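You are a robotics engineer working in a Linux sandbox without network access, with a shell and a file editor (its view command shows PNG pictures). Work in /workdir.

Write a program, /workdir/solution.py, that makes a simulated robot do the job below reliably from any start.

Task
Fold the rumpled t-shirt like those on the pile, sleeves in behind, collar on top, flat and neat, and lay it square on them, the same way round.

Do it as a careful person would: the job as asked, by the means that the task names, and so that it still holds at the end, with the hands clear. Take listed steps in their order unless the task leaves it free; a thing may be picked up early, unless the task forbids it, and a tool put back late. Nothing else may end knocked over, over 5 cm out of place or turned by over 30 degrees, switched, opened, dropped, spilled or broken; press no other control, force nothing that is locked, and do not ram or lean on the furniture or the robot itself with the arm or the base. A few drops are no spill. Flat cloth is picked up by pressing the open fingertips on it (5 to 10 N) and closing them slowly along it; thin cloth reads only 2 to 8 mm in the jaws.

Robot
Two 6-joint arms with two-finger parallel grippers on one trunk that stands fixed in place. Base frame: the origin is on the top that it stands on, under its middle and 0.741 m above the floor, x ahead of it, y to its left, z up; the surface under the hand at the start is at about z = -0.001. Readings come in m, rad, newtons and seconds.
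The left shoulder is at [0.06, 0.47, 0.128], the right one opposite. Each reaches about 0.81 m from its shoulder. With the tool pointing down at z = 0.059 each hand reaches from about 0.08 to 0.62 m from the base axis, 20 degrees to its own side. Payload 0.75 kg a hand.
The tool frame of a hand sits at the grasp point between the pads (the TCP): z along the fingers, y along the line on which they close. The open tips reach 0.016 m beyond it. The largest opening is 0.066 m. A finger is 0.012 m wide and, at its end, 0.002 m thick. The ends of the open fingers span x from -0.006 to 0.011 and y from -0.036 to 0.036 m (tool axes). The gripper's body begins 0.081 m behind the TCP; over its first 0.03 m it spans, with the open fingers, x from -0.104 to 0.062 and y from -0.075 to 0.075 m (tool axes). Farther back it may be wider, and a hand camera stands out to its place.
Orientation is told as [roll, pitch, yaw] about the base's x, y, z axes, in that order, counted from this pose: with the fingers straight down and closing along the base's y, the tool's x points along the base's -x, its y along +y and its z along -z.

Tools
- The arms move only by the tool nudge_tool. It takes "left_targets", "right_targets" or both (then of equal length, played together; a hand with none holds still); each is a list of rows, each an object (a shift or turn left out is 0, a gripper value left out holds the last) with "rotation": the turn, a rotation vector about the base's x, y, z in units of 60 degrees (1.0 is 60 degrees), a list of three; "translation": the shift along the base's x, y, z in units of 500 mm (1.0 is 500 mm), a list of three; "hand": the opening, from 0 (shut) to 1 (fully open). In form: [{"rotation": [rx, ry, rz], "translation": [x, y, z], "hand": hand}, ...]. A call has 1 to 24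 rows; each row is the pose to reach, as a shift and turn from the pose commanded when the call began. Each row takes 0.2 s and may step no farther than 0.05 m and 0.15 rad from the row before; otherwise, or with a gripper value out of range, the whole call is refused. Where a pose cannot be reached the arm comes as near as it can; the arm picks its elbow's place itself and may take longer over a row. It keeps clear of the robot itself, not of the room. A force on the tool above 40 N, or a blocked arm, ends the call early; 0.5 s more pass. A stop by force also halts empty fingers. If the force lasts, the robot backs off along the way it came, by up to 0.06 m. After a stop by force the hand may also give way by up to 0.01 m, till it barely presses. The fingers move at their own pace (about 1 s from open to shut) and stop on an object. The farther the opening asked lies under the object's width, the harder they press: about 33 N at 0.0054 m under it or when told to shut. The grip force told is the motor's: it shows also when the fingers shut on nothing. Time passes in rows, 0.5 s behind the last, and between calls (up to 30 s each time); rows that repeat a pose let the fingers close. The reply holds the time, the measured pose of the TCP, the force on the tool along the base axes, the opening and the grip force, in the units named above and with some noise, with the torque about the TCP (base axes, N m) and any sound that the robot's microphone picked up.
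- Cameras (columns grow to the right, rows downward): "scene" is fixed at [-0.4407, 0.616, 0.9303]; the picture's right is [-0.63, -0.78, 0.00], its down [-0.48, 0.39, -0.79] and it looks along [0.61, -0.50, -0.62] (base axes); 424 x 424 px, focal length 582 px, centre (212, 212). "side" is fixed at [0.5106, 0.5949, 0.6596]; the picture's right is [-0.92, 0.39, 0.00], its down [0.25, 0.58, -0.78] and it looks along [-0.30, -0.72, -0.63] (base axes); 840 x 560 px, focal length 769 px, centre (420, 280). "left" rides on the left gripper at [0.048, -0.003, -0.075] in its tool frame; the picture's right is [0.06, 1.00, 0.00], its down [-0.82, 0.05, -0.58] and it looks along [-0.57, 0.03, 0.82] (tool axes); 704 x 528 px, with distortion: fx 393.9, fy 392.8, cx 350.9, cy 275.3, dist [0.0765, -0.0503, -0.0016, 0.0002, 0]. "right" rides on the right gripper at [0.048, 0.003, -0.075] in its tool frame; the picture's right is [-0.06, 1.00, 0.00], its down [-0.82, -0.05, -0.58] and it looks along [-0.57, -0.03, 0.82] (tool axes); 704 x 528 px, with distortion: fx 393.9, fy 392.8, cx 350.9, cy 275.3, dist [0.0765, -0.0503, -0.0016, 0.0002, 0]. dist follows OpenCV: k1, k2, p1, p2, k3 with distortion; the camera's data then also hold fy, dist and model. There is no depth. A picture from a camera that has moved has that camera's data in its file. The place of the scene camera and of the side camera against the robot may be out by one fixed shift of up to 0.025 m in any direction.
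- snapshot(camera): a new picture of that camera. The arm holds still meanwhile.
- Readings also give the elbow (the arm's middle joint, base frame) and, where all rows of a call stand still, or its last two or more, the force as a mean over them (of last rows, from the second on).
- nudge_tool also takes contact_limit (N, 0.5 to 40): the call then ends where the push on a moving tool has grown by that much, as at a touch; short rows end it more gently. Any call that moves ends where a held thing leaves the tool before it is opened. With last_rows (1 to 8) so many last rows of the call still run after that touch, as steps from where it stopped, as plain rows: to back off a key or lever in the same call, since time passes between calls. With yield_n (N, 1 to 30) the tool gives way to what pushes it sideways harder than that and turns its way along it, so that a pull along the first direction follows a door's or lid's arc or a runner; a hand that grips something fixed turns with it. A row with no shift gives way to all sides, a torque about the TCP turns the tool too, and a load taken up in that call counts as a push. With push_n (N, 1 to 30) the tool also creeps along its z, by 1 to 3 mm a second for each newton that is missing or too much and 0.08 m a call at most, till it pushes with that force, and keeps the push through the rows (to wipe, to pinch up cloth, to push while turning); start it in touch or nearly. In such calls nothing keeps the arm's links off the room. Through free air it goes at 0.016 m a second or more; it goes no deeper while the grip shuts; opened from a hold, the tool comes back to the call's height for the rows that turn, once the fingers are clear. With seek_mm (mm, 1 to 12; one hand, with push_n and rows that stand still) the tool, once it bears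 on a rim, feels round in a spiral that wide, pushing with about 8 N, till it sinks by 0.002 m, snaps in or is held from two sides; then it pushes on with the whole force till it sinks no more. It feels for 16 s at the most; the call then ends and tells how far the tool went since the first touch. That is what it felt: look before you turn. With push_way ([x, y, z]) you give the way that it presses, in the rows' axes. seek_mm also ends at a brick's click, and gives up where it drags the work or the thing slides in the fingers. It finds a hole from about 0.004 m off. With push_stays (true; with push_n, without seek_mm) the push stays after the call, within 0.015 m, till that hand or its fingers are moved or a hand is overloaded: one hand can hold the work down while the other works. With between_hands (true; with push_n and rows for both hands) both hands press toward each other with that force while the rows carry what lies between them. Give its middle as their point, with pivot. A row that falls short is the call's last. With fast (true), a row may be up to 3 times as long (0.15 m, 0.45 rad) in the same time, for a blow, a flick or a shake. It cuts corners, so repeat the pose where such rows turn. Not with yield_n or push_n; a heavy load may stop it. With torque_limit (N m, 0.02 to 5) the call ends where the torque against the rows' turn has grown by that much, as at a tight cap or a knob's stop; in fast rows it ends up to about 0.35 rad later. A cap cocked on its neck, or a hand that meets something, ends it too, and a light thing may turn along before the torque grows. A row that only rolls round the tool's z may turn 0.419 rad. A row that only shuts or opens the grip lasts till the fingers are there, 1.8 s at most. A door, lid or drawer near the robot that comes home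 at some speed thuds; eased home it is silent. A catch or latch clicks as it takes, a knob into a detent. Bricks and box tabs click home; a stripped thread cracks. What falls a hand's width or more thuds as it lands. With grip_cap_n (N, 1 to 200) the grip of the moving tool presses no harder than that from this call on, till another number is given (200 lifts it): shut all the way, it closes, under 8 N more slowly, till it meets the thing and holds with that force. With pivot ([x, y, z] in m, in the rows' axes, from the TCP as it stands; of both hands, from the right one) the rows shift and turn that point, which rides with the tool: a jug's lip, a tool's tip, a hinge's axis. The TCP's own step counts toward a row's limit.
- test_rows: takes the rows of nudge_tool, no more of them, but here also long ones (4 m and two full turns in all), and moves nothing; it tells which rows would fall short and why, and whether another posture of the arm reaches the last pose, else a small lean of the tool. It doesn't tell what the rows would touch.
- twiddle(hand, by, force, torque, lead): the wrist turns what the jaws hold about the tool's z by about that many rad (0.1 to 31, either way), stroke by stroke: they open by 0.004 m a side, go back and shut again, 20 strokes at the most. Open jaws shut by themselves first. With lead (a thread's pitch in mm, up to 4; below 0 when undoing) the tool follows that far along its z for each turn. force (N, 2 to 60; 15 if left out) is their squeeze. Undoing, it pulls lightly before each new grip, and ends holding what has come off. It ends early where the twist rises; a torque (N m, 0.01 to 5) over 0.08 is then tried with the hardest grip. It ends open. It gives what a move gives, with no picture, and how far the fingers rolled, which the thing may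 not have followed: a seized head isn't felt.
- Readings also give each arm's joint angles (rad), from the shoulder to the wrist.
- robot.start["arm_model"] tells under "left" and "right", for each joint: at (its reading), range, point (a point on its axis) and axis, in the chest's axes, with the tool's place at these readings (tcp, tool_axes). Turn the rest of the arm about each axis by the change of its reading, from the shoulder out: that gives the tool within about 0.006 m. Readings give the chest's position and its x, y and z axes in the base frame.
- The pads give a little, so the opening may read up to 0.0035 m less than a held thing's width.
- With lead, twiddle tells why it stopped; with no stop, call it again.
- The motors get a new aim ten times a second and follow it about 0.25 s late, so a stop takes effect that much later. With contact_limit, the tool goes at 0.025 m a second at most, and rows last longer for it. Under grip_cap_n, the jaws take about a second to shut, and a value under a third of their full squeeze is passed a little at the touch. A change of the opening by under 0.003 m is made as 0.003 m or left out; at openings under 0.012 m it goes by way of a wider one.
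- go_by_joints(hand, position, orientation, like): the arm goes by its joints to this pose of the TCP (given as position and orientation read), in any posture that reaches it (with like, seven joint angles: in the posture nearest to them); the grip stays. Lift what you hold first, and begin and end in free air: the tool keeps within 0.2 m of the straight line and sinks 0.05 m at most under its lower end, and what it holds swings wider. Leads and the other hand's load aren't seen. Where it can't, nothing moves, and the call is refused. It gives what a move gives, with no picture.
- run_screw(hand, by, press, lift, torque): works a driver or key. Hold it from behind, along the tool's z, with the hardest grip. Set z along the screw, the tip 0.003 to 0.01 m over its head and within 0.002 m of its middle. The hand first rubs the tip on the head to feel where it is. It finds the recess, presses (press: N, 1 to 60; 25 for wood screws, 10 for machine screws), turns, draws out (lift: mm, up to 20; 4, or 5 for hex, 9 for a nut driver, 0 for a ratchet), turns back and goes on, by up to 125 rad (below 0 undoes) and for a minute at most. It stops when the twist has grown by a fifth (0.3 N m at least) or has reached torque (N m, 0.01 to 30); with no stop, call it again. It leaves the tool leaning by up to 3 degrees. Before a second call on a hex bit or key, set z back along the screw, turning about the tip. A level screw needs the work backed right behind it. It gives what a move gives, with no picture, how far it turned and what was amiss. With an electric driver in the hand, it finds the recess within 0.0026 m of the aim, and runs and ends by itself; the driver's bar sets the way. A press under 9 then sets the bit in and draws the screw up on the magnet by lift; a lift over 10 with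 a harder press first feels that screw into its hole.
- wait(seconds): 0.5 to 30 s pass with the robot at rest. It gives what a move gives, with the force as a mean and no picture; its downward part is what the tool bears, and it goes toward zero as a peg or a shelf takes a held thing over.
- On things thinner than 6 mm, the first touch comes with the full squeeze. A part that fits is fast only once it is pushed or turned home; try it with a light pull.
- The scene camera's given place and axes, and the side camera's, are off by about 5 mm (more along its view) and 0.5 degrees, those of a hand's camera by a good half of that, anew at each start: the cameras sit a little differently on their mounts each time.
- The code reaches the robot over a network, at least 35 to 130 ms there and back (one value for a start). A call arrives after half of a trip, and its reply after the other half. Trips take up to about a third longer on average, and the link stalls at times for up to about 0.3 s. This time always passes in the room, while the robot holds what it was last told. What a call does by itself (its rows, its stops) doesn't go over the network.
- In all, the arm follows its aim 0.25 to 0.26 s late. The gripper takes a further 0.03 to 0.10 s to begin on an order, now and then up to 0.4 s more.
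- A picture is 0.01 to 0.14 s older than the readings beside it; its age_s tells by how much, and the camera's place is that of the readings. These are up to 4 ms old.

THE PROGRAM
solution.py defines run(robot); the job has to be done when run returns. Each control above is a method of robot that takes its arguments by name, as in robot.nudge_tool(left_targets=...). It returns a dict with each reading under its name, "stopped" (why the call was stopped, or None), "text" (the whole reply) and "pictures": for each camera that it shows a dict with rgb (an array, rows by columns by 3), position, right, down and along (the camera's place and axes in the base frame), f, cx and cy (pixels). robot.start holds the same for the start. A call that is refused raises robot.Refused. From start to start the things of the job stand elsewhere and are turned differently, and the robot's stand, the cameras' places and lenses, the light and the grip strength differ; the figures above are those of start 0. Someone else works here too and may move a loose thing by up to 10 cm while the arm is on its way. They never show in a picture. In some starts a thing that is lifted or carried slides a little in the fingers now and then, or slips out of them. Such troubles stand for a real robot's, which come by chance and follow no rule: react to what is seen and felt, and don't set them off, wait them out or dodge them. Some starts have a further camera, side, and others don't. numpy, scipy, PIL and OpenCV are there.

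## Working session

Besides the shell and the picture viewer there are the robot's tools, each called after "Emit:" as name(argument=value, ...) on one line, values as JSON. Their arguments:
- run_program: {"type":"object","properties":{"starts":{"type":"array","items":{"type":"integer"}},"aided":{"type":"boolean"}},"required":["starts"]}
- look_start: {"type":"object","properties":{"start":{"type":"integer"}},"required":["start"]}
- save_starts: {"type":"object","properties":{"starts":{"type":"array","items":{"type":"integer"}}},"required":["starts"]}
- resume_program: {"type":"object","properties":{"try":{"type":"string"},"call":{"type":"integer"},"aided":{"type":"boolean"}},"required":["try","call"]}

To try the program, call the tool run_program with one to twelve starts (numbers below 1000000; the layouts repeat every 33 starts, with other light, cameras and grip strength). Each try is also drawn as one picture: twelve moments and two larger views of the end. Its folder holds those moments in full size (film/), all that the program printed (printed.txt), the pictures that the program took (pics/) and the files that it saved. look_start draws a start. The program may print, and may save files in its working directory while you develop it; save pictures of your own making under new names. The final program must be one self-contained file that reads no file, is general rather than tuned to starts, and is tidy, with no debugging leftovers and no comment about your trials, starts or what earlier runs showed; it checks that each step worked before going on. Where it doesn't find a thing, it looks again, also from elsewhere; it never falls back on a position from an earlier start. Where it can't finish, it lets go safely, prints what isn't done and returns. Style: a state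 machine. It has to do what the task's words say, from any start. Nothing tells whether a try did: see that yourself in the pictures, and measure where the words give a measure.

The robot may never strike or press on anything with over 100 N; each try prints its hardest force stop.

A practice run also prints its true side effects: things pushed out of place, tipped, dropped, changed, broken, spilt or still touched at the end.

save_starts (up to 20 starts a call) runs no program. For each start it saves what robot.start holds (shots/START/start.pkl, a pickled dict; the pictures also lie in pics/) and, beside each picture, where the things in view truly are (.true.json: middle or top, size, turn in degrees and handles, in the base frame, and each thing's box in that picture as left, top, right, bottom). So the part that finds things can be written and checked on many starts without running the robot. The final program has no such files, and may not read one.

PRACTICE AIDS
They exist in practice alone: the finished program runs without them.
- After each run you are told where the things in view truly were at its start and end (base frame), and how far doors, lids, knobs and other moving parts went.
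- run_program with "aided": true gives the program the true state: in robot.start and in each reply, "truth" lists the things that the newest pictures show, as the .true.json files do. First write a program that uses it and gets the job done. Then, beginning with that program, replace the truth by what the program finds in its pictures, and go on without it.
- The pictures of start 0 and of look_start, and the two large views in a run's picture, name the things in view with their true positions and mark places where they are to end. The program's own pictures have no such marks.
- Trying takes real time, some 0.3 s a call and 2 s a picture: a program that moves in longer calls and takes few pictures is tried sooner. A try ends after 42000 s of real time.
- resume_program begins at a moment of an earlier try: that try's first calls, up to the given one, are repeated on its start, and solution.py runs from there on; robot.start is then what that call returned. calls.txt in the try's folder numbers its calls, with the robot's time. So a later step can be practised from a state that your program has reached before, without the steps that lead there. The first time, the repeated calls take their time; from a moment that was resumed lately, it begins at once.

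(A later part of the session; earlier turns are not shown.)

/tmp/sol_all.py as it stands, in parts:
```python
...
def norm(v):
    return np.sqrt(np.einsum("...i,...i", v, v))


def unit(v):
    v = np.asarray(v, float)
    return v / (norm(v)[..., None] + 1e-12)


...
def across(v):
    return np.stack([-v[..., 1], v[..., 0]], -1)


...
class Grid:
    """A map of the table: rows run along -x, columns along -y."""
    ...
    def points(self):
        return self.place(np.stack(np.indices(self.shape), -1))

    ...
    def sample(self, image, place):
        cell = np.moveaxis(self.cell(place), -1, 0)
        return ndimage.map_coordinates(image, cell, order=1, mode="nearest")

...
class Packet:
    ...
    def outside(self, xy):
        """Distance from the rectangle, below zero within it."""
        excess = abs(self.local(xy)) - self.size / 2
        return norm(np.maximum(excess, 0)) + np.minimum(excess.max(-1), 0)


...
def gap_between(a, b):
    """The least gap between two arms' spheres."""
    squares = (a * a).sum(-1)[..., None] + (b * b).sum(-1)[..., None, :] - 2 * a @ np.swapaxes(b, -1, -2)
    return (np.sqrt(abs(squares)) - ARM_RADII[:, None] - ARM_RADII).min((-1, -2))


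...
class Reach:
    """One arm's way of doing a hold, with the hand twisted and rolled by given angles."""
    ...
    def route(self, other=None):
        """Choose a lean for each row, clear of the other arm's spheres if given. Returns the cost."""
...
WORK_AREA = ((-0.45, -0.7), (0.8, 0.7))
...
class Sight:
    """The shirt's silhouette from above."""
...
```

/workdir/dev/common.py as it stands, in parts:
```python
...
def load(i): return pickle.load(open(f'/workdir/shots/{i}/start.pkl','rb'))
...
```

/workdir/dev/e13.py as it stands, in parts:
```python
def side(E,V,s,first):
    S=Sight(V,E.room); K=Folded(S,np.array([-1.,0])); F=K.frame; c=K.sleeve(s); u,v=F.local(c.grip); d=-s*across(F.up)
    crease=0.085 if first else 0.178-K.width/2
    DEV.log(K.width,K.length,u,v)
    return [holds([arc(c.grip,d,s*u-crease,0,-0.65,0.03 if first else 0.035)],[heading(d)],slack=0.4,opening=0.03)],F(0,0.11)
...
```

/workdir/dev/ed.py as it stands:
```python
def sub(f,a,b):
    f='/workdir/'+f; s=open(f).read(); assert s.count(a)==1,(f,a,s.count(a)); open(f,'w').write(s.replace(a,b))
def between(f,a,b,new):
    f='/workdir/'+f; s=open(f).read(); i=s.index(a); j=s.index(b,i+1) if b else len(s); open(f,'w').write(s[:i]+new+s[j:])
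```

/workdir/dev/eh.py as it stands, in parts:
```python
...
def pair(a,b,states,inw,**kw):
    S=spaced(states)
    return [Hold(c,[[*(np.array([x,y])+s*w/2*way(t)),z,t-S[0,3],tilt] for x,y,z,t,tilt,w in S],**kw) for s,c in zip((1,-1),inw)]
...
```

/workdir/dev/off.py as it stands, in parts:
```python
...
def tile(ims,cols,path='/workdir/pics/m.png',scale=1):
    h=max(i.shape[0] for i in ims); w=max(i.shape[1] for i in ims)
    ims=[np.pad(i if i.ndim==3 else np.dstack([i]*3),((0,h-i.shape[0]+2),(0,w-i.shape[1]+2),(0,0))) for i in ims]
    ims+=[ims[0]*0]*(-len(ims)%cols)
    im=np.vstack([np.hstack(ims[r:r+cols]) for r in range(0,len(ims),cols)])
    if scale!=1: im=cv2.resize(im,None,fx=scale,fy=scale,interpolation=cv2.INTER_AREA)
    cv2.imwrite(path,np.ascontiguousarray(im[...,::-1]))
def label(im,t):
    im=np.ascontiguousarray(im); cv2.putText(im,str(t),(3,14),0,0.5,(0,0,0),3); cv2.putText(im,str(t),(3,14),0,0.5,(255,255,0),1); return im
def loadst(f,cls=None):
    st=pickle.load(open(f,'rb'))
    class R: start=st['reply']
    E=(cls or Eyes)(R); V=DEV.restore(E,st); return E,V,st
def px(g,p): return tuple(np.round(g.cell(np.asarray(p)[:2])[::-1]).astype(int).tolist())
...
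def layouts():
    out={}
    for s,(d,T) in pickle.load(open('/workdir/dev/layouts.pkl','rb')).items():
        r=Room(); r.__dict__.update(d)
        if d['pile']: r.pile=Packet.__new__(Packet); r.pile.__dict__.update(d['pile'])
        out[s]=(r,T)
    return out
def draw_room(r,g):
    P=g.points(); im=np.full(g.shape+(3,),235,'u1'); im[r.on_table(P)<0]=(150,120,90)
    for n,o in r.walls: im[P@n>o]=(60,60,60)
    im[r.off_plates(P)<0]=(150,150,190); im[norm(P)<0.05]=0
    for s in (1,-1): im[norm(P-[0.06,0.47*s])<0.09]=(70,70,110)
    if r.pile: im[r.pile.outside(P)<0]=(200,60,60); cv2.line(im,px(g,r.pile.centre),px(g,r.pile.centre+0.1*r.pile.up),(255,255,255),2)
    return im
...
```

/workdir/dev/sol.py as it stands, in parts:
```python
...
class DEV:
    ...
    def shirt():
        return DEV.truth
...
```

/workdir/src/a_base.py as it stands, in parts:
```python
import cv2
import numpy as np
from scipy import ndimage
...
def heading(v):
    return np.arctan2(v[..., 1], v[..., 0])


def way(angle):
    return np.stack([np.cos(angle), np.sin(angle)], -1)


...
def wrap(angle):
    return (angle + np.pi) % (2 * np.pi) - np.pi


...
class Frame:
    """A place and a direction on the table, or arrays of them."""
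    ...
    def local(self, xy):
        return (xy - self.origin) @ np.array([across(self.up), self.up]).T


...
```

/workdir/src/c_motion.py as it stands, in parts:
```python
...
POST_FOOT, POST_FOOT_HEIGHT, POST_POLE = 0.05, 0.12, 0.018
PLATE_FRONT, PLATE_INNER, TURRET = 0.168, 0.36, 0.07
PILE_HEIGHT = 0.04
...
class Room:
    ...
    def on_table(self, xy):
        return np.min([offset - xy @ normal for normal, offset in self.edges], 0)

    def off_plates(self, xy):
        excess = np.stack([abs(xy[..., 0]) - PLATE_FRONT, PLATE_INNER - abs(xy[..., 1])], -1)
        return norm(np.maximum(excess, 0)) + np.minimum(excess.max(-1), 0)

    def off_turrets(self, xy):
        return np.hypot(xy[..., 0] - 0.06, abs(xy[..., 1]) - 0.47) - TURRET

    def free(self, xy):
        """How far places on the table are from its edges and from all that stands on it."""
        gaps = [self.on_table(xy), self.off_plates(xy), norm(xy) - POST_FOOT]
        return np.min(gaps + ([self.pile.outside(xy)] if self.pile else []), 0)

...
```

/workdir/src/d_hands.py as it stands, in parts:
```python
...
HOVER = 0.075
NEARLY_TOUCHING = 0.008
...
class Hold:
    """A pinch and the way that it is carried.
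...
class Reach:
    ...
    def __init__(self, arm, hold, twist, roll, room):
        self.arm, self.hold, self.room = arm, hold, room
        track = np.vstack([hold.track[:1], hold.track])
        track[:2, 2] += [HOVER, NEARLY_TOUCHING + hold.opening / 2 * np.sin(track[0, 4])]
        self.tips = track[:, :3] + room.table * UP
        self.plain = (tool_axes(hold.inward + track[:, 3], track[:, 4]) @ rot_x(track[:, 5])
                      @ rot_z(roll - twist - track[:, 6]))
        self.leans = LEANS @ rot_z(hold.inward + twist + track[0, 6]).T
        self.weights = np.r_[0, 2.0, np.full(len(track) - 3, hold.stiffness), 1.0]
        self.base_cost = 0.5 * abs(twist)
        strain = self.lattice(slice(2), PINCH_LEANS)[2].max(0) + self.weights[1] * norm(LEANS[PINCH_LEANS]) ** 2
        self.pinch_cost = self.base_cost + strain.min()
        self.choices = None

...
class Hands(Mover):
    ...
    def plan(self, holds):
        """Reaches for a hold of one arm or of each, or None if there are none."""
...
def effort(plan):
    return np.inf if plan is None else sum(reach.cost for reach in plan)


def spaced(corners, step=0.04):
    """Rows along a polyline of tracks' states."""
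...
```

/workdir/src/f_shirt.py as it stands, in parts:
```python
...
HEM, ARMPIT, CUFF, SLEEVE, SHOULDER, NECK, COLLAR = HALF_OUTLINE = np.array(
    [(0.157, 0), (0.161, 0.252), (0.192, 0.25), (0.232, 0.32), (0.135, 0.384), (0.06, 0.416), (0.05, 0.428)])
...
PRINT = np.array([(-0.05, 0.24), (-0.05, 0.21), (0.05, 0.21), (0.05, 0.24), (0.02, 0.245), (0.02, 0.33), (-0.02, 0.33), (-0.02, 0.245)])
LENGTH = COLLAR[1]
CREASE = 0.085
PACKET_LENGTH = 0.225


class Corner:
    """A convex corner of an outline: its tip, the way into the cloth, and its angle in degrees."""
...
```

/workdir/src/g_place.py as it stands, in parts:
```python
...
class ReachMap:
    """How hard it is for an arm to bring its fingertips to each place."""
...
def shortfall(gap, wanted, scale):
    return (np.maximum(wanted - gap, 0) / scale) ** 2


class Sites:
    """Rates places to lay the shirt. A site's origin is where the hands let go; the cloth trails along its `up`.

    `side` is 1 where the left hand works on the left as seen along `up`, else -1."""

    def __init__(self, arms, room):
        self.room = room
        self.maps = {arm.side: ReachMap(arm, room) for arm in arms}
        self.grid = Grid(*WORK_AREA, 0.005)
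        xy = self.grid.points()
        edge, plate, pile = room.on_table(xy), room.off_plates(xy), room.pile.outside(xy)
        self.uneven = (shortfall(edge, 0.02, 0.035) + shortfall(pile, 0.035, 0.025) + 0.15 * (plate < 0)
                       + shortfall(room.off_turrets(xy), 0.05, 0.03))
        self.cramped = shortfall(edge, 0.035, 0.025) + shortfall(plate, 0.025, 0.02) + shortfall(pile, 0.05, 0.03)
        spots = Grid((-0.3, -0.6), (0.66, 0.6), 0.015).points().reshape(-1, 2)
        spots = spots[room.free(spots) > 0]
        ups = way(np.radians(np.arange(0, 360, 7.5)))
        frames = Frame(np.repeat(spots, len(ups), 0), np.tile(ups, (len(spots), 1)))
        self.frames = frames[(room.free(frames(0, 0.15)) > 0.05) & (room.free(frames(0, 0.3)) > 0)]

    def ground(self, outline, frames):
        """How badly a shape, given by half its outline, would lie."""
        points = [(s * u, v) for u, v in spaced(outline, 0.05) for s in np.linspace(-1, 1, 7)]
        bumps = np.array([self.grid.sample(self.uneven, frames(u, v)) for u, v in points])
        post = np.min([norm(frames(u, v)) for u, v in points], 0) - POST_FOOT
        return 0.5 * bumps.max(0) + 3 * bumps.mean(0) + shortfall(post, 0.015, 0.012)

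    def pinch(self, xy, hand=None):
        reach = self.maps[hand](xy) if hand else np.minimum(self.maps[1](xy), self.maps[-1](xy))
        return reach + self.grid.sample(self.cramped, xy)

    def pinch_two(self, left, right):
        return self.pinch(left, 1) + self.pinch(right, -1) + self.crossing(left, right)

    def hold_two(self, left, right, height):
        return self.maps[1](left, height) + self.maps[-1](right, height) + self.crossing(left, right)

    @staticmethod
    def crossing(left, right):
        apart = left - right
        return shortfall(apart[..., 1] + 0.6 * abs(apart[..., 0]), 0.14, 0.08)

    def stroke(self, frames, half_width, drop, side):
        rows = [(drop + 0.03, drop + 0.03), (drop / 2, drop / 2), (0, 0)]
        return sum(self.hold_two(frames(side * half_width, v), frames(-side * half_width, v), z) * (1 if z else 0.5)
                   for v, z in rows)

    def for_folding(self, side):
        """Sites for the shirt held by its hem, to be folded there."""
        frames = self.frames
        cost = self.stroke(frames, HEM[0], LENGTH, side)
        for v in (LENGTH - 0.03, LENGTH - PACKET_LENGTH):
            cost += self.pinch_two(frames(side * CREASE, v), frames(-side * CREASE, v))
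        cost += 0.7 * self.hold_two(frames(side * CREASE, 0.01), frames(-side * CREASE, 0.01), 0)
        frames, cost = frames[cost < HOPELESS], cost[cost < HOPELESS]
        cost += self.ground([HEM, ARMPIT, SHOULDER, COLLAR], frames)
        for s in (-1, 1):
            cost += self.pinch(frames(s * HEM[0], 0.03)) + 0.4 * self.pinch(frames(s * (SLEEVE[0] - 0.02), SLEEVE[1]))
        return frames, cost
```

View /workdir/pics/m.png

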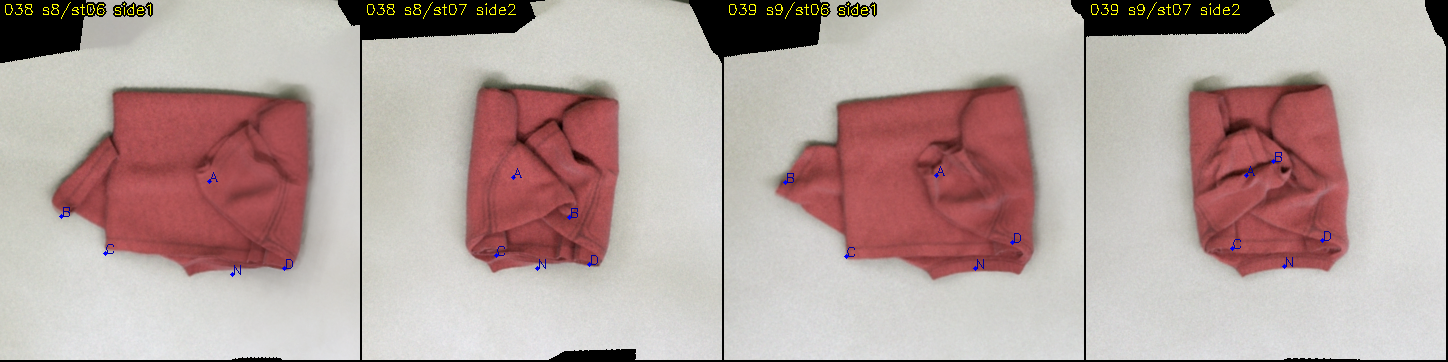

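```bash
cd /workdir/dev
cat > t10.py <<'E'
from off import *
for f in sorted(glob.glob('../runs/009_*/st01.pkl')+glob.glob('../runs/01[01]_*/st01.pkl')):
    E,V,st=loadst(f)
    if not st['truth']: continue
    S=Sight(V,E.room); B=np.array(st['truth']['own_corners'][3][:2]); out=[]; L=S.outline
    for c in S.corners:
        if c.angle>145: continue
        k=norm(L-c.tip).argmin(); R=np.roll(L,-k,0)
        best=None
        for d in S.corners:
            w=norm(d.tip-c.tip); j=norm(R-d.tip).argmin()
            if 0.06<w<0.12 and j<len(L)/2: best=(round(w*1e3),round(abs((R[:j]-c.tip)@across(unit(d.tip-c.tip))).max()*1e3),round(d.angle))
        raised=S.raised[norm(S.grid.points()-c.tip)<0.02].sum()
        if best or norm(c.tip-B)<0.02: out.append(('B' if norm(c.tip-B)<0.02 else '')+'%d r%d %s'%(c.angle,raised,best))
    print(f[12:20],'; '.join(out))
E
python3 t10.py
```

```text
start12/ 96 r63 (92, 5, 155); 101 r65 (77, 11, 159); 109 r12 (90, 9, 96); B115 r4 (85, 1, 121); 138 r24 (65, 9, 115)
start13/ 116 r25 (82, 4, 146); B120 r5 (91, 5, 134)
start14/ 116 r8 (81, 9, 123); B120 r6 (90, 4, 129); 125 r22 (65, 12, 121)
start15/ B116 r6 (88, 4, 133); 116 r26 (84, 6, 159); 142 r37 (119, 35, 133)
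start17/ 114 r45 (84, 9, 91); B121 r18 (87, 4, 138)
start18/ 109 r33 (90, 10, 88); 111 r33 (105, 19, 151); B123 r11 (87, 1, 114)
start19/ 119 r42 (83, 4, 146); B120 r11 (87, 3, 132)
start20/ 120 r28 (79, 7, 121); B128 r19 (85, 5, 138); 143 r69 (63, 10, 129)
start23/ 110 r23 (87, 9, 98); 115 r36 (119, 19, 145); B120 r13 (88, 3, 126)
start24/ 116 r31 (83, 9, 104); B123 r24 (88, 2, 115); 137 r34 (64, 7, 123)
start26/ 111 r28 (98, 18, 149); 115 r13 (88, 9, 103); B123 r21 (90, 4, 128)
start28/ 85 r40 (62, 13, 147); 106 r17 (92, 10, 85); B117 r5 (90, 3, 122)
start29/ 97 r29 (109, 23, 144); 110 r43 (76, 5, 117); 116 r90 (72, 5, 158); B126 r7 (82, 3, 138); 143 r12 (79, 7, 126); 144 r25 (120, 35, 138)
start30/ 107 r40 (82, 7, 107); B116 r17 (79, 2, 141); 140 r26 (66, 18, 108); 144 r53 (116, 37, 141)
start31/ 98 r36 (103, 20, 145); 109 r41 (78, 4, 158); B116 r8 (88, 4, 135); 137 r38 (119, 35, 135)
start0/s 106 r16 (89, 9, 95); B118 r11 (92, 4, 125)
start1/s 114 r19 (93, 7, 159); B114 r20 (86, 2, 132); 117 r24 (102, 21, 150)
start16/ 117 r27 (84, 4, 125); B119 r20 (82, 2, 131); 126 r27 (104, 21, 137); 137 r19 (80, 8, 120)
start21/ 102 r67 (86, 4, 152); 110 r39 (108, 23, 138); B118 r30 (87, 5, 133); 137 r18 (72, 9, 118)
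start22/ 108 r28 (91, 11, 88); 115 r35 (105, 21, 148); B121 r11 (80, 3, 139)
start25/ 111 r47 (83, 9, 94); B123 r6 (77, 2, 139); 139 r25 (67, 18, 112); 142 r33 (116, 34, 139)
start26/ 108 r18 (92, 10, 104); 113 r28 (105, 20, 146); B126 r31 (88, 3, 125)
start28/ 95 r39 (70, 11, 159); 105 r16 (89, 9, 95); B117 r3 (90, 3, 122); 144 r37 (60, 10, 118)
start32/ 96 r44 (102, 22, 126); 111 r17 (85, 11, 91); B118 r18 (86, 1, 124); 125 r30 (81, 6, 119)
start6/s 108 r23 (80, 4, 143); B125 r6 (84, 2, 119)
start8/s 106 r13 (86, 10, 107); B126 r8 (92, 5, 126)
start9/s 107 r30 (100, 19, 148); 110 r29 (112, 18, 145); B119 r12 (86, 3, 131); 144 r60 (118, 35, 131)
```

```bash
cd /workdir/dev; python3 - <<'E'
from ed import *
between('src/g_place.py','class Sites:',None,'''class Sites:
    """Rates places to lay the shirt. A site's origin is where the hands let go; the cloth trails along its `up`.

    `side` is 1 where the left hand works on the left as seen along `up`, else -1."""

    def __init__(self, arms, room):
        self.room = room
        self.maps = {arm.side: ReachMap(arm, room) for arm in arms}
        self.grid = Grid(*WORK_AREA, 0.005)
        xy = self.grid.points()
        edge, plate, pile = room.on_table(xy), room.off_plates(xy), room.pile.outside(xy)
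        self.beyond = shortfall(edge, 0.02, 0.035)
        self.uneven = (shortfall(pile, 0.035, 0.025) + 0.15 * (plate < 0) + shortfall(room.off_turrets(xy), 0.05, 0.03)
                       + shortfall(norm(xy) - POST_FOOT, 0.025, 0.014))
        self.cramped = shortfall(edge, 0.035, 0.025) + shortfall(plate, 0.025, 0.025) + shortfall(pile, 0.05, 0.03)
        spots = Grid((-0.3, -0.6), (0.66, 0.6), 0.015).points().reshape(-1, 2)
        spots = spots[room.free(spots) > 0]
        ups = way(np.radians(np.arange(0, 360, 7.5)))
        frames = Frame(np.repeat(spots, len(ups), 0), np.tile(ups, (len(spots), 1)))
        self.frames = frames[room.free(frames(0, 0.13)) > 0.02]

    def ground(self, outline, frames, overhang=1.0):
        """How badly a shape, given by half its outline, would lie; `overhang` weighs the table's edge."""
        points = [(s * u, v) for u, v in spaced(outline, 0.05) for s in np.linspace(-1, 1, 3 + int(u / 0.03))]
        layer = self.uneven + overhang * self.beyond
        bumps = np.array([self.grid.sample(layer, frames(u, v)) for u, v in points])
        return 0.5 * bumps.max(0) + 3 * bumps.mean(0)

    def pinch(self, xy, hand):
        return self.maps[hand](xy) + self.grid.sample(self.cramped, xy)

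    def pinch_two(self, left, right):
        return self.pinch(left, 1) + self.pinch(right, -1) + self.crossing(left, right)

    @staticmethod
    def crossing(left, right):
        apart = left - right
        return shortfall(apart[..., 1] + 0.6 * abs(apart[..., 0]), 0.14, 0.08)

    def stroke(self, frames, half_width, drop, side):
        cost = 0
        for v, z in ((drop + 0.04, drop + 0.05), (drop / 2, 0.6 * drop), (0, 0)):
            left, right = frames(side * half_width, v), frames(-side * half_width, v)
            cost += self.maps[1](left, z) + self.maps[-1](right, z) + self.crossing(left, right)
        return cost

    def shortlist(self, cost):
        best = np.argsort(cost)[:12000]
        return self.frames[best], cost[best]

    @staticmethod
    def best(frames, cost, count=5):
        """The best sites that differ from each other, with their costs."""
        found = []
        for _ in range(count):
            k = cost.argmin()
            found.append((frames[k], cost[k]))
            alike = norm(frames.origin - frames.origin[k]) + 0.15 * norm(frames.up - frames.up[k]) < 0.04
            cost = np.where(alike, np.inf, cost)
        return found

    @lru_cache(None)
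    def for_strip(self, hand, next_hand):
        """Sites for the shirt held by one corner in `hand`, where `next_hand` is to take that corner."""
        frames = self.frames
        cost = sum(self.maps[hand](frames(0, v), z) for v, z in ((0.56, 0.55), (0.3, 0.35), (0, 0)))
        for u, v in ((0.06, 0.44), (-0.08, 0.46)):
            cost += 0.5 * self.pinch_two(*(frames.origin, frames(u, v))[::next_hand])
        frames, cost = self.shortlist(cost)
        cost += self.ground([(0.02, 0), (0.06, 0.15), (0.1, 0.35), (0.1, 0.48)], frames)
        return self.best(frames, cost + 0.5 * self.ground([(0.06, 0.52), (0.03, 0.56)], frames))

    @lru_cache(None)
    def for_spread(self, side, trailing=None):
        """Sites for the shirt held by two far corners. Its waist is pinched next, or else a `trailing` corner."""
        frames = self.frames
        cost = self.stroke(frames, SPAN / 2, SLEEVE[1], side)
        if trailing is None:
            cost += self.pinch_two(*(frames(s * side * HEM[0], SLEEVE[1] - WAIST) for s in (1, -1)))
        else:
            hand = int(side * np.sign(trailing[0]))
            cost += self.pinch_two(*(frames(*trailing), frames(-hand * side * SPAN / 2, 0))[::hand])
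        frames, cost = self.shortlist(cost)
        cost += self.ground([(0.235, -0.005), (0.19, 0.07), (0.16, 0.07), (0.16, 0.17)], frames)
        return self.best(frames, cost + self.ground([(0.16, 0.2), (0.16, 0.33)], frames, overhang=0.03))

    @lru_cache(None)
    def for_folding(self, side):
        """Sites for the shirt held by its waist, to be folded there."""
        frames = self.frames
        cost = self.stroke(frames, HEM[0], PACKET_LENGTH, side)
        for u, v in ((SPAN / 2, SLEEVE[1] - WAIST), (0.07, 0.015)):
            cost += self.pinch_two(frames(side * u, v), frames(-side * u, v))
        frames, cost = self.shortlist(cost)
        shape = [(0.16, -0.005), (0.16, 0.05), (0.235, 0.115), (0.16, 0.16), (0.16, 0.2), (0.05, 0.225)]
        return self.best(frames, cost + self.ground(shape, frames))


''')
sub('src/a_base.py','import cv2\nimport numpy','from functools import lru_cache\n\nimport cv2\nimport numpy')
sub('src/f_shirt.py','''LENGTH = COLLAR[1]
CREASE = 0.085
PACKET_LENGTH = 0.225
''','''WAIST = 0.2
SPAN = 0.444
DIAGONAL = 0.5
PACKET_WIDTH, PACKET_LENGTH = 0.185, 0.225
''')
sub('src/d_hands.py','''        track[:2, 2] += [HOVER, NEARLY_TOUCHING + hold.opening / 2 * np.sin(track[0, 4])]
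''','''        track[:2, 2] += [HOVER, NEARLY_TOUCHING + hold.opening / 2 * abs(np.sin(track[0, 4]))]
        track[:, 2] += PLATE_HEIGHT * (room.off_plates(track[:, :2]) < 0.015)
''')
sub('src/c_motion.py','PLATE_FRONT, PLATE_INNER, TURRET = 0.168, 0.36, 0.07','PLATE_FRONT, PLATE_INNER, PLATE_HEIGHT, TURRET = 0.168, 0.36, 0.008, 0.07')
open('/workdir/src/h_tracks.py','w').write('''# ---------------------------------------------------------------- the moves

# Laying hanging cloth: the hands' share of their way, and their height as a share of the cloth's length.
LAYING = np.array([(0.0, 1.0), (0.25, 0.87), (0.55, 0.64), (0.8, 0.37), (0.94, 0.14), (1.0, 0.0)])
HEADROOM = 0.06
LOW = 0.022
SETTLING_ROWS = 4


def stroke(drop, drag, tilt):
    """Rows of distance from the site, height and tilt that lay cloth down taut."""
    share, height = LAYING.T
    rows = np.c_[(drop + drag) * (1 - share), LOW + (drop - LOW) * height, tilt * share]
    return np.vstack([[drop + drag + 0.03, drop + HEADROOM, 0]] * SETTLING_ROWS + [rows])


def swing_of(line):
    """The angle of the line from the right hand to the left one, zero when the hands are side by side."""
    return wrap(heading(line) - np.pi / 2)


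def both_tracks(states, splay=0.0, step=0.04):
    """The left and the right hand's track for states of their middle's x, y, height, swing, tilt and width."""
    rows = spaced(states, step)
    middle, (height, swing, tilt, width) = rows[:, :2], rows[:, 2:].T
    return [np.c_[middle + s * width[:, None] / 2 * across(way(swing)), height, swing - swing[0], tilt,
                  np.full(len(rows), s * splay)] for s in (1, -1)]


def clear_of_post(xy, bow):
    """A spot near `xy` from where hanging cloth passes in front of the post."""
    return np.array([max(xy[0], 0.14) + bow, xy[1]])


def hanging(corner, centre, site, bow):
    """Lift the shirt by one corner, and lay it as a strip."""
    turn = wrap(heading(site.up) - heading(corner.inward))
    rows = stroke(DIAGONAL - 0.01, 0.04, 0.5)
    track = [(*corner.grip, 0, 0, 0), (*(0.7 * corner.grip + 0.3 * centre), 0.15, 0, 0),
             (*clear_of_post(centre, bow), rows[0, 1] - 0.01, turn, 0)]
    track += [(*site(0, v), z, turn, tilt) for v, z, tilt in rows]
    return [Hold(heading(corner.inward), spaced(track))]


def lifting(grips, centre, site, side, width, rows, bow, tilt=0.0):
    """Tracks that lift the shirt by the left and the right hand's grip, and lay it by the rows of a stroke."""
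    middle, line = grips.mean(0), grips[0] - grips[1]
    first, last = swing_of(line), swing_of(side * across(site.up))
    above = clear_of_post((middle + centre) / 2, bow)
    states = [(*middle, 0, first, tilt, norm(line)), (*(0.7 * middle + 0.3 * above), 0.13, first, 0, norm(line)),
              (*above, rows[0, 1], 0.7 * first + 0.3 * last, 0, width)]
    return both_tracks(states + [(*site(0, v), z, last, slant, width) for v, z, slant in rows])


def spreading(corners, width, centre, site, side, bow):
    """Stretch the shirt between two corners, and lay it."""
    grips = np.array([corner.grip for corner in corners])
    rows = stroke(np.interp(width, [0.3, 0.42], [0.43, 0.325]), 0.02, 0.3)
    holds = []
    for corner, track, other in zip(corners, lifting(grips, centre, site, side, width, rows, bow), grips[::-1]):
        risen = np.minimum(np.maximum.accumulate(track[:, 2]) / 0.25, 1)
        track[:, 3] += risen * wrap(heading(other - corner.grip) - heading(corner.inward))
        holds.append(Hold(heading(corner.inward), track))
    return holds


def halving(grips, tilt, site, side, bow):
    """Lift the shirt by both ends of its waist, and lay it doubled, the collar's half below."""
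    line = grips[0] - grips[1]
    rows = stroke(PACKET_LENGTH, 0.015, -0.8)
    tracks = lifting(grips, grips.mean(0), site, side, max(norm(line), 0.293), rows, bow, tilt)
    return [Hold(heading(side * across(line)), track, slack=0.4) for track in tracks]


def tugging(fold, side):
    """Draw both sleeves out straight."""
    holds = []
    for s in (side, -side):
        corner, goal = fold.sleeve(s), fold.frame(s * SPAN / 2, SLEEVE[1] - WAIST - 0.012)
        turn = wrap(heading(-s * across(fold.frame.up)) - heading(corner.inward))
        track = [(*(corner.grip + share * (goal - corner.grip)), z, share * turn, share * 0.3)
                 for share, z in ((0, 0), (0.1, 0.015), (0.4, 0.022), (0.7, 0.022), (1, 0.02), (1, 0.012))]
        holds.append(Hold(heading(corner.inward), track, slack=0.6))
    return holds


def side_folding(fold, side, crease, layers):
    """Swing one side over by its sleeve, about the line that is `crease` from the middle."""
    grip, inward = fold.sleeve(side).grip, -side * across(fold.frame.up)
    radius, low = side * fold.frame.local(grip)[0] - crease, 0.025 + 0.005 * layers
    track = [(*grip, 0, 0, 0)] + [
        (*(grip + share * radius * inward), max(height * radius, low), 0, tilt) for share, height, tilt in
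        ((0.28, 0.45, -0.07), (0.7, 0.82, -0.2), (1.2, 0.85, -0.4), (1.7, 0.5, -0.58), (2, 0, -0.65))]
    return [Hold(heading(inward), spaced(track, 0.03), slack=0.4)]


def stacking(fold, pile, side, splay, bow):
    """Lift the packet by its folded end, and lay it on the pile with its other face up."""
    start, goal, length = fold.frame, Frame(pile.centre - fold.length / 2 * pile.up, pile.up), fold.length
    first, last = swing_of(side * across(start.up)), swing_of(-side * across(goal.up))
    lift = ((0.017, 0, 0.3), (0.05, 0.09, 0.3), (0.12, 0.16, 0.2), (0.18, 0.2, 0), (0.18, 0.26, 0))
    lay = [(length + 0.02, length + 0.035, 0)] * (SETTLING_ROWS + 3) + [
        (length + 0.01, length + 0.005, -0.1), (length - 0.03, length - 0.015, -0.3), (length - 0.1, 0.155, -0.6),
        (0.06, 0.1, -0.85), (0.035, 0.065, -1.0)]
    states = [(*start(0, v), z, first, tilt, 0.11) for v, z, tilt in lift]
    states.append((*clear_of_post((start(0, 0.18) + goal(0, length)) / 2, bow), 0.28, (first + last) / 2, 0, 0.11))
    states += [(*goal(0, v), z, last, tilt, 0.11) for v, z, tilt in lay]
    return [Hold(heading(start.up), track, opening=0.046, slack=0.0, stiffness=0.3)
            for track in both_tracks(states, side * splay, 0.035)]


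''')
E
cat > t12.py <<'E'
from off import *
import time
L=layouts(); g=Grid((-0.36,-0.56),(0.68,0.56),0.005); ims=[]
E,V,st=loadst('../runs/011_start8/st03.pkl')
for a in E.arms: a.offsets=a.offsets*0
class FK:
    def __init__(s,F): s.frame=F; s.length=0.222
    def sleeve(s,k): return Corner(s.frame(k*0.22,0.11),-k*across(s.frame.up),90)
def best(opts):
    r=[(effort(E.plan(dict(zip(A,H)))),tag) for A,H,tag in opts]; return min(r,key=lambda t:t[0]+t[1][0])
for n in [int(a) for a in sys.argv[1:]] or sorted(L):
    r,T=L[n]; E.room=r; t0=time.time(); s=Sites(E.arms,r); side=1 if r.pile.up[0]<0 else -1; im=draw_room(r,g); h=-side; arm=E.arms[h<0]
    A,B,C,D=s.for_strip(h,h),s.for_spread(side),s.for_folding(side),s.for_spread(side,(0.11,0.28)); t1=time.time()
    def poly(F,H,col): H=np.array(H); cv2.polylines(im,[np.array([px(g,q) for q in F(*np.vstack([H,H[::-1]*[-1,1]]).T)])],True,col)
    a,b,c,d=A[0][0],B[0][0],C[0][0],D[0][0]
    poly(a,[(0.02,0),(0.1,0.35),(0.1,0.48)],(0,0,255)); poly(b,[(0.235,0),(0.19,0.07),(0.16,0.07),(0.16,0.32)],(0,160,0)); poly(c,[(0.16,0),(0.16,0.05),(0.235,0.115),(0.16,0.16),(0.16,0.2),(0.05,0.225)],(255,0,255))
    k=np.array(T['own_corners'][3][:2]); m=np.array(T['centre'][:2]); cn=Corner(k,unit(m-k),110)
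    e1=best(([arm],hanging(cn,m,F,0),(cc,i)) for i,(F,cc) in enumerate(A[:2]))
    cs=[Corner(a(0,0),a.up,80),Corner(a(0.05,0.44),-a.up,90)][::h]
    e2=best((E.arms,spreading(cs,SPAN,a(0,0.27),F,side,bow),(cc,i,bow)) for i,(F,cc) in enumerate(B[:2]) for bow in (0,0.07))
    gr=np.array([b(side*k*0.148,0.12) for k in (1,-1)])
    e3=best((E.arms,halving(gr,0,F,side,0),(cc,i)) for i,(F,cc) in enumerate(C[:2]))
    K=FK(c); e4=best([(E.arms,tugging(K,side),(0,))])
    e5=[best(([ar],side_folding(K,k,0.088,1),(0,)) for ar in E.arms)[0] for k in (1,-1)]
    e6=best((E.arms,stacking(K,r.pile,side,0.6,bow),(0,bow)) for bow in (0,0.07))
    print(n,'sites %.1f %.1f %.1f diag %.1f'%(A[0][1],B[0][1],C[0][1],D[0][1]),'| hang %.1f spread %.1f halve %.1f tug %.1f sides %.1f %.1f stack %.1f'%(e1[0],e2[0],e3[0],e4[0],*e5,e6[0]),flush=True)
    ims.append(label(im,n))
print(t1-t0,time.time()-t1)
tile(ims,7)
E
python3 -c "
from off import *
print(layouts()[0][1].keys())"; time python3 t12.py
```

```text
dict_keys(['name', 'centre', 'corners', 'top_z', 'own_corners', 'lies_open', 'neck'])
0 sites 0.2 0.0 0.0 diag 0.0 | hang 0.8 spread 0.4 halve 0.6 tug 0.0 sides 0.0 0.0 stack inf
1 sites 0.2 0.0 0.0 diag 0.0 | hang 0.6 spread 0.6 halve 0.5 tug 0.1 sides 0.0 0.0 stack 11.5
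2 sites 0.3 4.8 1.3 diag 3.3 | hang 0.6 spread inf halve inf tug 0.0 sides inf inf stack inf
3 sites 0.2 0.0 0.0 diag 0.0 | hang 0.7 spread 0.6 halve 0.7 tug 0.0 sides 0.7 0.1 stack inf
4 sites 0.2 0.3 0.0 diag 0.6 | hang 0.5 spread 1.6 halve 0.7 tug 0.0 sides 0.7 0.1 stack inf
5 sites 0.2 0.0 0.1 diag 0.0 | hang 0.6 spread 0.7 halve 0.5 tug 0.0 sides 0.1 0.0 stack 2.2
6 sites 0.2 0.0 0.0 diag 0.0 | hang 0.8 spread 0.5 halve 0.6 tug 0.0 sides 0.2 0.9 stack 3.5
7 sites 0.2 0.7 0.2 diag 0.8 | hang 0.8 spread 1.4 halve 0.9 tug 0.1 sides 0.2 0.1 stack 1.6
8 sites 0.2 0.0 0.0 diag 0.0 | hang 0.5 spread 0.4 halve 0.4 tug 0.0 sides 0.6 0.4 stack 3.5
9 sites 0.2 0.0 0.0 diag 0.0 | hang 0.7 spread 0.5 halve 0.3 tug 0.0 sides 0.4 0.0 stack 3.1
10 sites 0.2 0.1 0.2 diag 0.1 | hang 1.0 spread 0.7 halve 0.6 tug 0.0 sides 0.0 0.0 stack 2.7
11 sites 0.2 0.1 0.0 diag 0.1 | hang 0.8 spread 0.7 halve 1.2 tug 0.0 sides 0.2 0.0 stack 4.9
12 sites 0.2 0.5 0.3 diag 0.7 | hang 1.0 spread 4.3 halve 0.7 tug 0.2 sides 0.1 0.0 stack 2.3
13 sites 0.2 0.7 0.1 diag 0.7 | hang 0.7 spread 1.2 halve 0.6 tug 0.0 sides 0.5 0.1 stack 5.1
14 sites 0.2 0.0 0.0 diag 0.0 | hang 0.7 spread 1.0 halve 1.0 tug 0.0 sides 0.2 0.0 stack 1.6
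15 sites 0.2 0.4 0.3 diag 0.6 | hang 0.7 spread 1.2 halve 1.2 tug 0.0 sides 0.1 0.0 stack 3.0
16 sites 0.2 0.1 0.0 diag 0.1 | hang 0.6 spread 1.4 halve 0.8 tug 0.0 sides 0.2 0.0 stack 4.6
17 sites 0.2 0.2 0.1 diag 0.3 | hang 0.7 spread 0.7 halve 0.7 tug 0.1 sides 0.1 0.0 stack 3.9
18 sites 0.2 0.1 0.1 diag 0.1 | hang 0.6 spread 1.4 halve 0.5 tug 0.0 sides 1.1 0.1 stack 2.6
19 sites 0.2 0.2 0.0 diag 0.4 | hang 0.6 spread 1.5 halve 0.7 tug 0.0 sides 0.6 0.1 stack inf
20 sites 0.2 0.3 0.1 diag 0.3 | hang 0.6 spread 1.0 halve 0.6 tug 0.1 sides 0.3 0.1 stack 2.6
21 sites 0.2 0.0 0.0 diag 0.0 | hang 0.6 spread 1.1 halve 0.7 tug 0.0 sides 0.7 0.1 stack inf
22 sites 0.2 0.0 0.0 diag 0.0 | hang 0.7 spread 0.6 halve 0.4 tug 0.0 sides 0.6 0.4 stack 3.9
23 sites 0.2 0.3 0.1 diag 0.2 | hang 0.7 spread 1.2 halve 0.6 tug 0.0 sides 0.3 0.0 stack 2.7
24 sites 0.2 0.2 0.0 diag 0.2 | hang 0.6 spread 1.0 halve 0.6 tug 0.0 sides 0.8 0.1 stack 7.9
25 sites 0.2 0.5 0.1 diag 0.5 | hang 0.6 spread 1.2 halve 0.8 tug 0.0 sides 0.2 0.0 stack 7.9
26 sites 0.2 0.0 0.0 diag 0.0 | hang 0.7 spread 0.6 halve 0.3 tug 0.0 sides 0.7 0.1 stack inf
27 sites 0.2 0.0 0.0 diag 0.0 | hang 0.5 spread 0.4 halve 0.5 tug 0.0 sides 0.0 0.0 stack inf
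28 sites 0.2 0.0 0.0 diag 0.0 | hang 0.8 spread 0.4 halve 0.7 tug 0.0 sides 0.1 0.0 stack 5.1
29 sites 0.2 0.9 0.2 diag 1.0 | hang 0.7 spread 1.2 halve 0.6 tug 0.1 sides 0.5 0.1 stack 3.4
30 sites 0.2 0.2 0.0 diag 0.2 | hang 0.7 spread 0.7 halve 0.7 tug 0.0 sides 0.2 0.0 stack 6.6
31 sites 0.3 0.7 1.2 diag 0.9 | hang 0.5 spread 2.4 halve 2.6 tug 0.1 sides 0.1 0.0 stack inf
32 sites 0.2 0.0 0.0 diag 0.0 | hang 0.6 spread 0.5 halve 0.8 tug 0.0 sides 0.0 0.0 stack 7.8
1.8836627006530762 2.7295141220092773
real	2m48.530s
user	2m44.085s
sys	0m3.376s
```

View /workdir/pics/m.png

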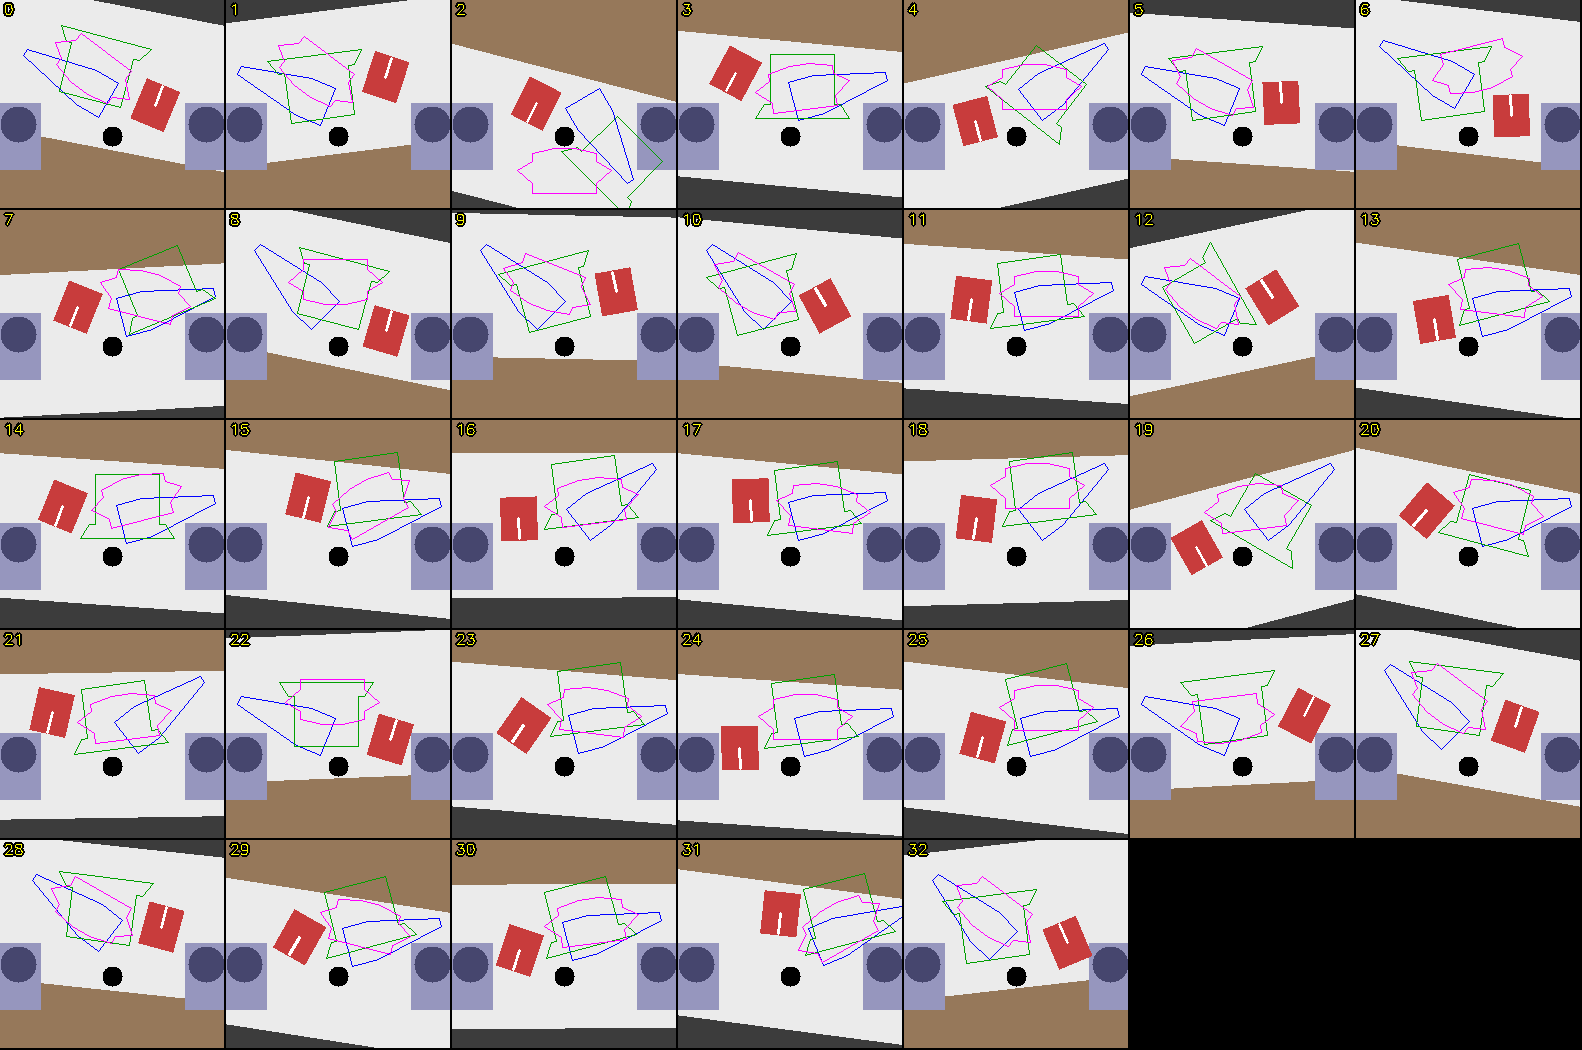

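```bash
cd /workdir/dev; cat > t13.py <<'E'
from off import *
L=layouts()
E,V,st=loadst('../runs/011_start8/st03.pkl')
for a in E.arms: a.offsets=a.offsets*0
class FK:
    def __init__(s,F): s.frame=F; s.length=0.222
for n in [int(a) for a in sys.argv[1:]]:
    r,T=L[n]; E.room=r; s=Sites(E.arms,r); side=1 if r.pile.up[0]<0 else -1
    c=s.for_folding(side)[0][0]; H=stacking(FK(c),r.pile,side,0.6,0); print(n,c.origin,np.degrees(heading(c.up)),r.pile.centre,np.degrees(heading(r.pile.up)),len(H[0].track))
    R=[]
    for a,h in zip(E.arms,H):
        W=[Reach(a,h,0,roll,r) for roll in (np.pi/2,-np.pi/2)]; R.append([])
        for w in W:
            w.route(); dead=np.flatnonzero(~np.isfinite(w.choices[2]).any(1)); print('  ',a.name,round(w.pinch_cost,2),round(w.cost,2),dead)
            if np.isfinite(w.cost): R[-1].append(w)
    for a in R[0]:
        for b in R[1]: gp=gap_between(a.spheres,b.spheres); print('   gap',round(gp.min(),3),gp.argmin())
E
python3 t13.py 0 3 4 26 27 28
```

```text
0 [0.42 0.03] 142.5 [ 0.157 -0.214] -22.613849370254812 41
   left inf inf []
   left inf inf []
   right 0.0 0.39 []
   right 0.08 6.24 []
3 [ 0.135 -0.075] 7.499999999999999 [0.316 0.274] 151.77932360170107 42
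   left inf inf []
   left inf inf []
   right 1.28 7.22 []
   right 0.32 3.94 []
4 [ 0.135 -0.09 ] 0.0 [0.077 0.207] -165.18804640857238 43
   left 2.31 3.11 []
   left inf inf []
   right inf inf [26 27 28 29 30 31 32]
   right 0.18 3.89 []
   gap -0.05 2
26 [0.345 0.09 ] -172.50000000000003 [ 0.254 -0.31 ] -27.51148195374792 44
   left 0.0 inf [26 27 28 29 30 31 32 33 34 35 36]
   left 0.0 inf [25 26 27 28 29 30 31 32 33 34 35 36]
   right 0.0 0.84 []
   right 0.0 2.27 []
27 [0.42 0.03] 142.5 [ 0.201 -0.233] -19.788932936180274 42
   left inf inf []
   left inf inf []
   right 0.0 0.45 []
   right 0.14 5.08 []
28 [0.42  0.045] 150.0 [ 0.247 -0.244] -15.248581722080253 43
   left 0.0 4.5 []
   left 0.0 4.45 []
   right 0.0 0.47 []
   right 0.08 2.92 []
   gap 0.04 42
   gap 0.052 43
   gap -0.001 41
   gap 0.047 41
```

```bash
cd /workdir/dev; python3 - <<'E'
from off import *
L=layouts(); out=[]
for n in sorted(L):
    Q=L[n][0].pile; F=Frame(Q.centre,Q.up); sh=np.array([0.06,-0.47*np.sign(Q.centre[1])])
    d=[min(np.hypot(norm(F(u,v)-sh),z-0.133) for u in (0.055,-0.055)) for v,z in ((0.12,0.228),(-0.076,0.065))]
    out.append((max(d),n,d,Q.centre,np.degrees(heading(Q.up))))
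for m,n,d,c,h in sorted(out)[::-1]: print(n,'%.3f %.3f'%tuple(d),c,round(h),end=' | ')
E
python3 - <<'E'
import pickle
s=pickle.load(open('/workdir/shots/0/start.pkl','rb'))
for j in s['arm_model']['left']['joints'] if 'joints' in s['arm_model']['left'] else s['arm_model']['left'].items(): print(j)
E
```

```text
26 0.857 0.716 [ 0.254 -0.31 ] -28 | 1 0.789 0.659 [ 0.297 -0.236] -18 | 3 0.769 0.727 [0.316 0.274] 152 | 28 0.768 0.658 [ 0.247 -0.244] -15 | 21 0.755 0.756 [0.27  0.302] 167 | 27 0.750 0.636 [ 0.201 -0.233] -20 | 22 0.746 0.658 [ 0.135 -0.259] -17 | 9 0.734 0.703 [ 0.273 -0.259] 10 | 0 0.723 0.609 [ 0.157 -0.214] -23 | 20 0.722 0.622 [0.229 0.209] 140 | 14 0.721 0.685 [0.25  0.248] 158 | 8 0.711 0.638 [ 0.078 -0.238] -16 | 32 0.665 0.707 [ 0.168 -0.255] 23 | 23 0.703 0.614 [0.205 0.203] 145 | 19 0.607 0.696 [0.044 0.229] -150 | 30 0.688 0.633 [0.13  0.223] 162 | 17 0.626 0.687 [0.279 0.199] -178 | 29 0.682 0.609 [0.196 0.194] 151 | 24 0.678 0.682 [0.092 0.253] -179 | 16 0.645 0.681 [0.188 0.228] -178 | 11 0.666 0.680 [0.234 0.226] 173 | 4 0.606 0.655 [0.077 0.207] -165 | 6 0.654 0.636 [ 0.105 -0.215] 2 | 5 0.652 0.617 [ 0.168 -0.194] 3 | 7 0.644 0.597 [0.197 0.173] 158 | 18 0.638 0.641 [0.188 0.2  ] 173 | 10 0.589 0.636 [ 0.203 -0.173] 29 | 15 0.613 0.628 [0.294 0.152] 166 | 25 0.626 0.587 [0.144 0.168] 165 | 2 0.625 0.552 [0.164 0.141] 153 | 13 0.575 0.624 [0.136 0.17 ] -170 | 12 0.579 0.623 [ 0.246 -0.149] 32 | 31 0.504 0.564 [0.314 0.05 ] 174 | ('at', [0.62797, -0.21136, 0.0, 1.54654, -0.00122, 1.82719, 0.62622])
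('range', [[-3.05433, 3.05433], [-1.81514, 1.22173], [0.0, 0.0], [0.03491, 3.10669], [-3.05433, 3.05433], [-1.8326, 2.19911], [-3.05433, 3.05433]])
('point', [[0.06, 0.47, -0.048], [0.06, 0.47, 0.0], [0.06, 0.47, 0.0], [0.0562, 0.4728, 0.3059], [0.2136, 0.3585, 0.3525], [0.2923, 0.3014, 0.3759], [0.2906, 0.3028, 0.2711]])
('axis', [[0.0, 0.0, -1.0], [0.5875, 0.8092, 0.0], [0.0, 0.0, 0.0], [0.5875, 0.8092, 0.0], [-0.7869, 0.5713, -0.2334], [0.5873, 0.8094, 0.0011], [0.0161, -0.0131, 0.9998]])
('slides', [False, False, False, False, False, False, False])
('tcp', [0.2891, 0.304, 0.1762])
('tool_axes', [[-0.9999, 0.0006, 0.0154], [0.0008, 0.9999, 0.0131], [-0.0153, 0.0131, -0.9998]])
```

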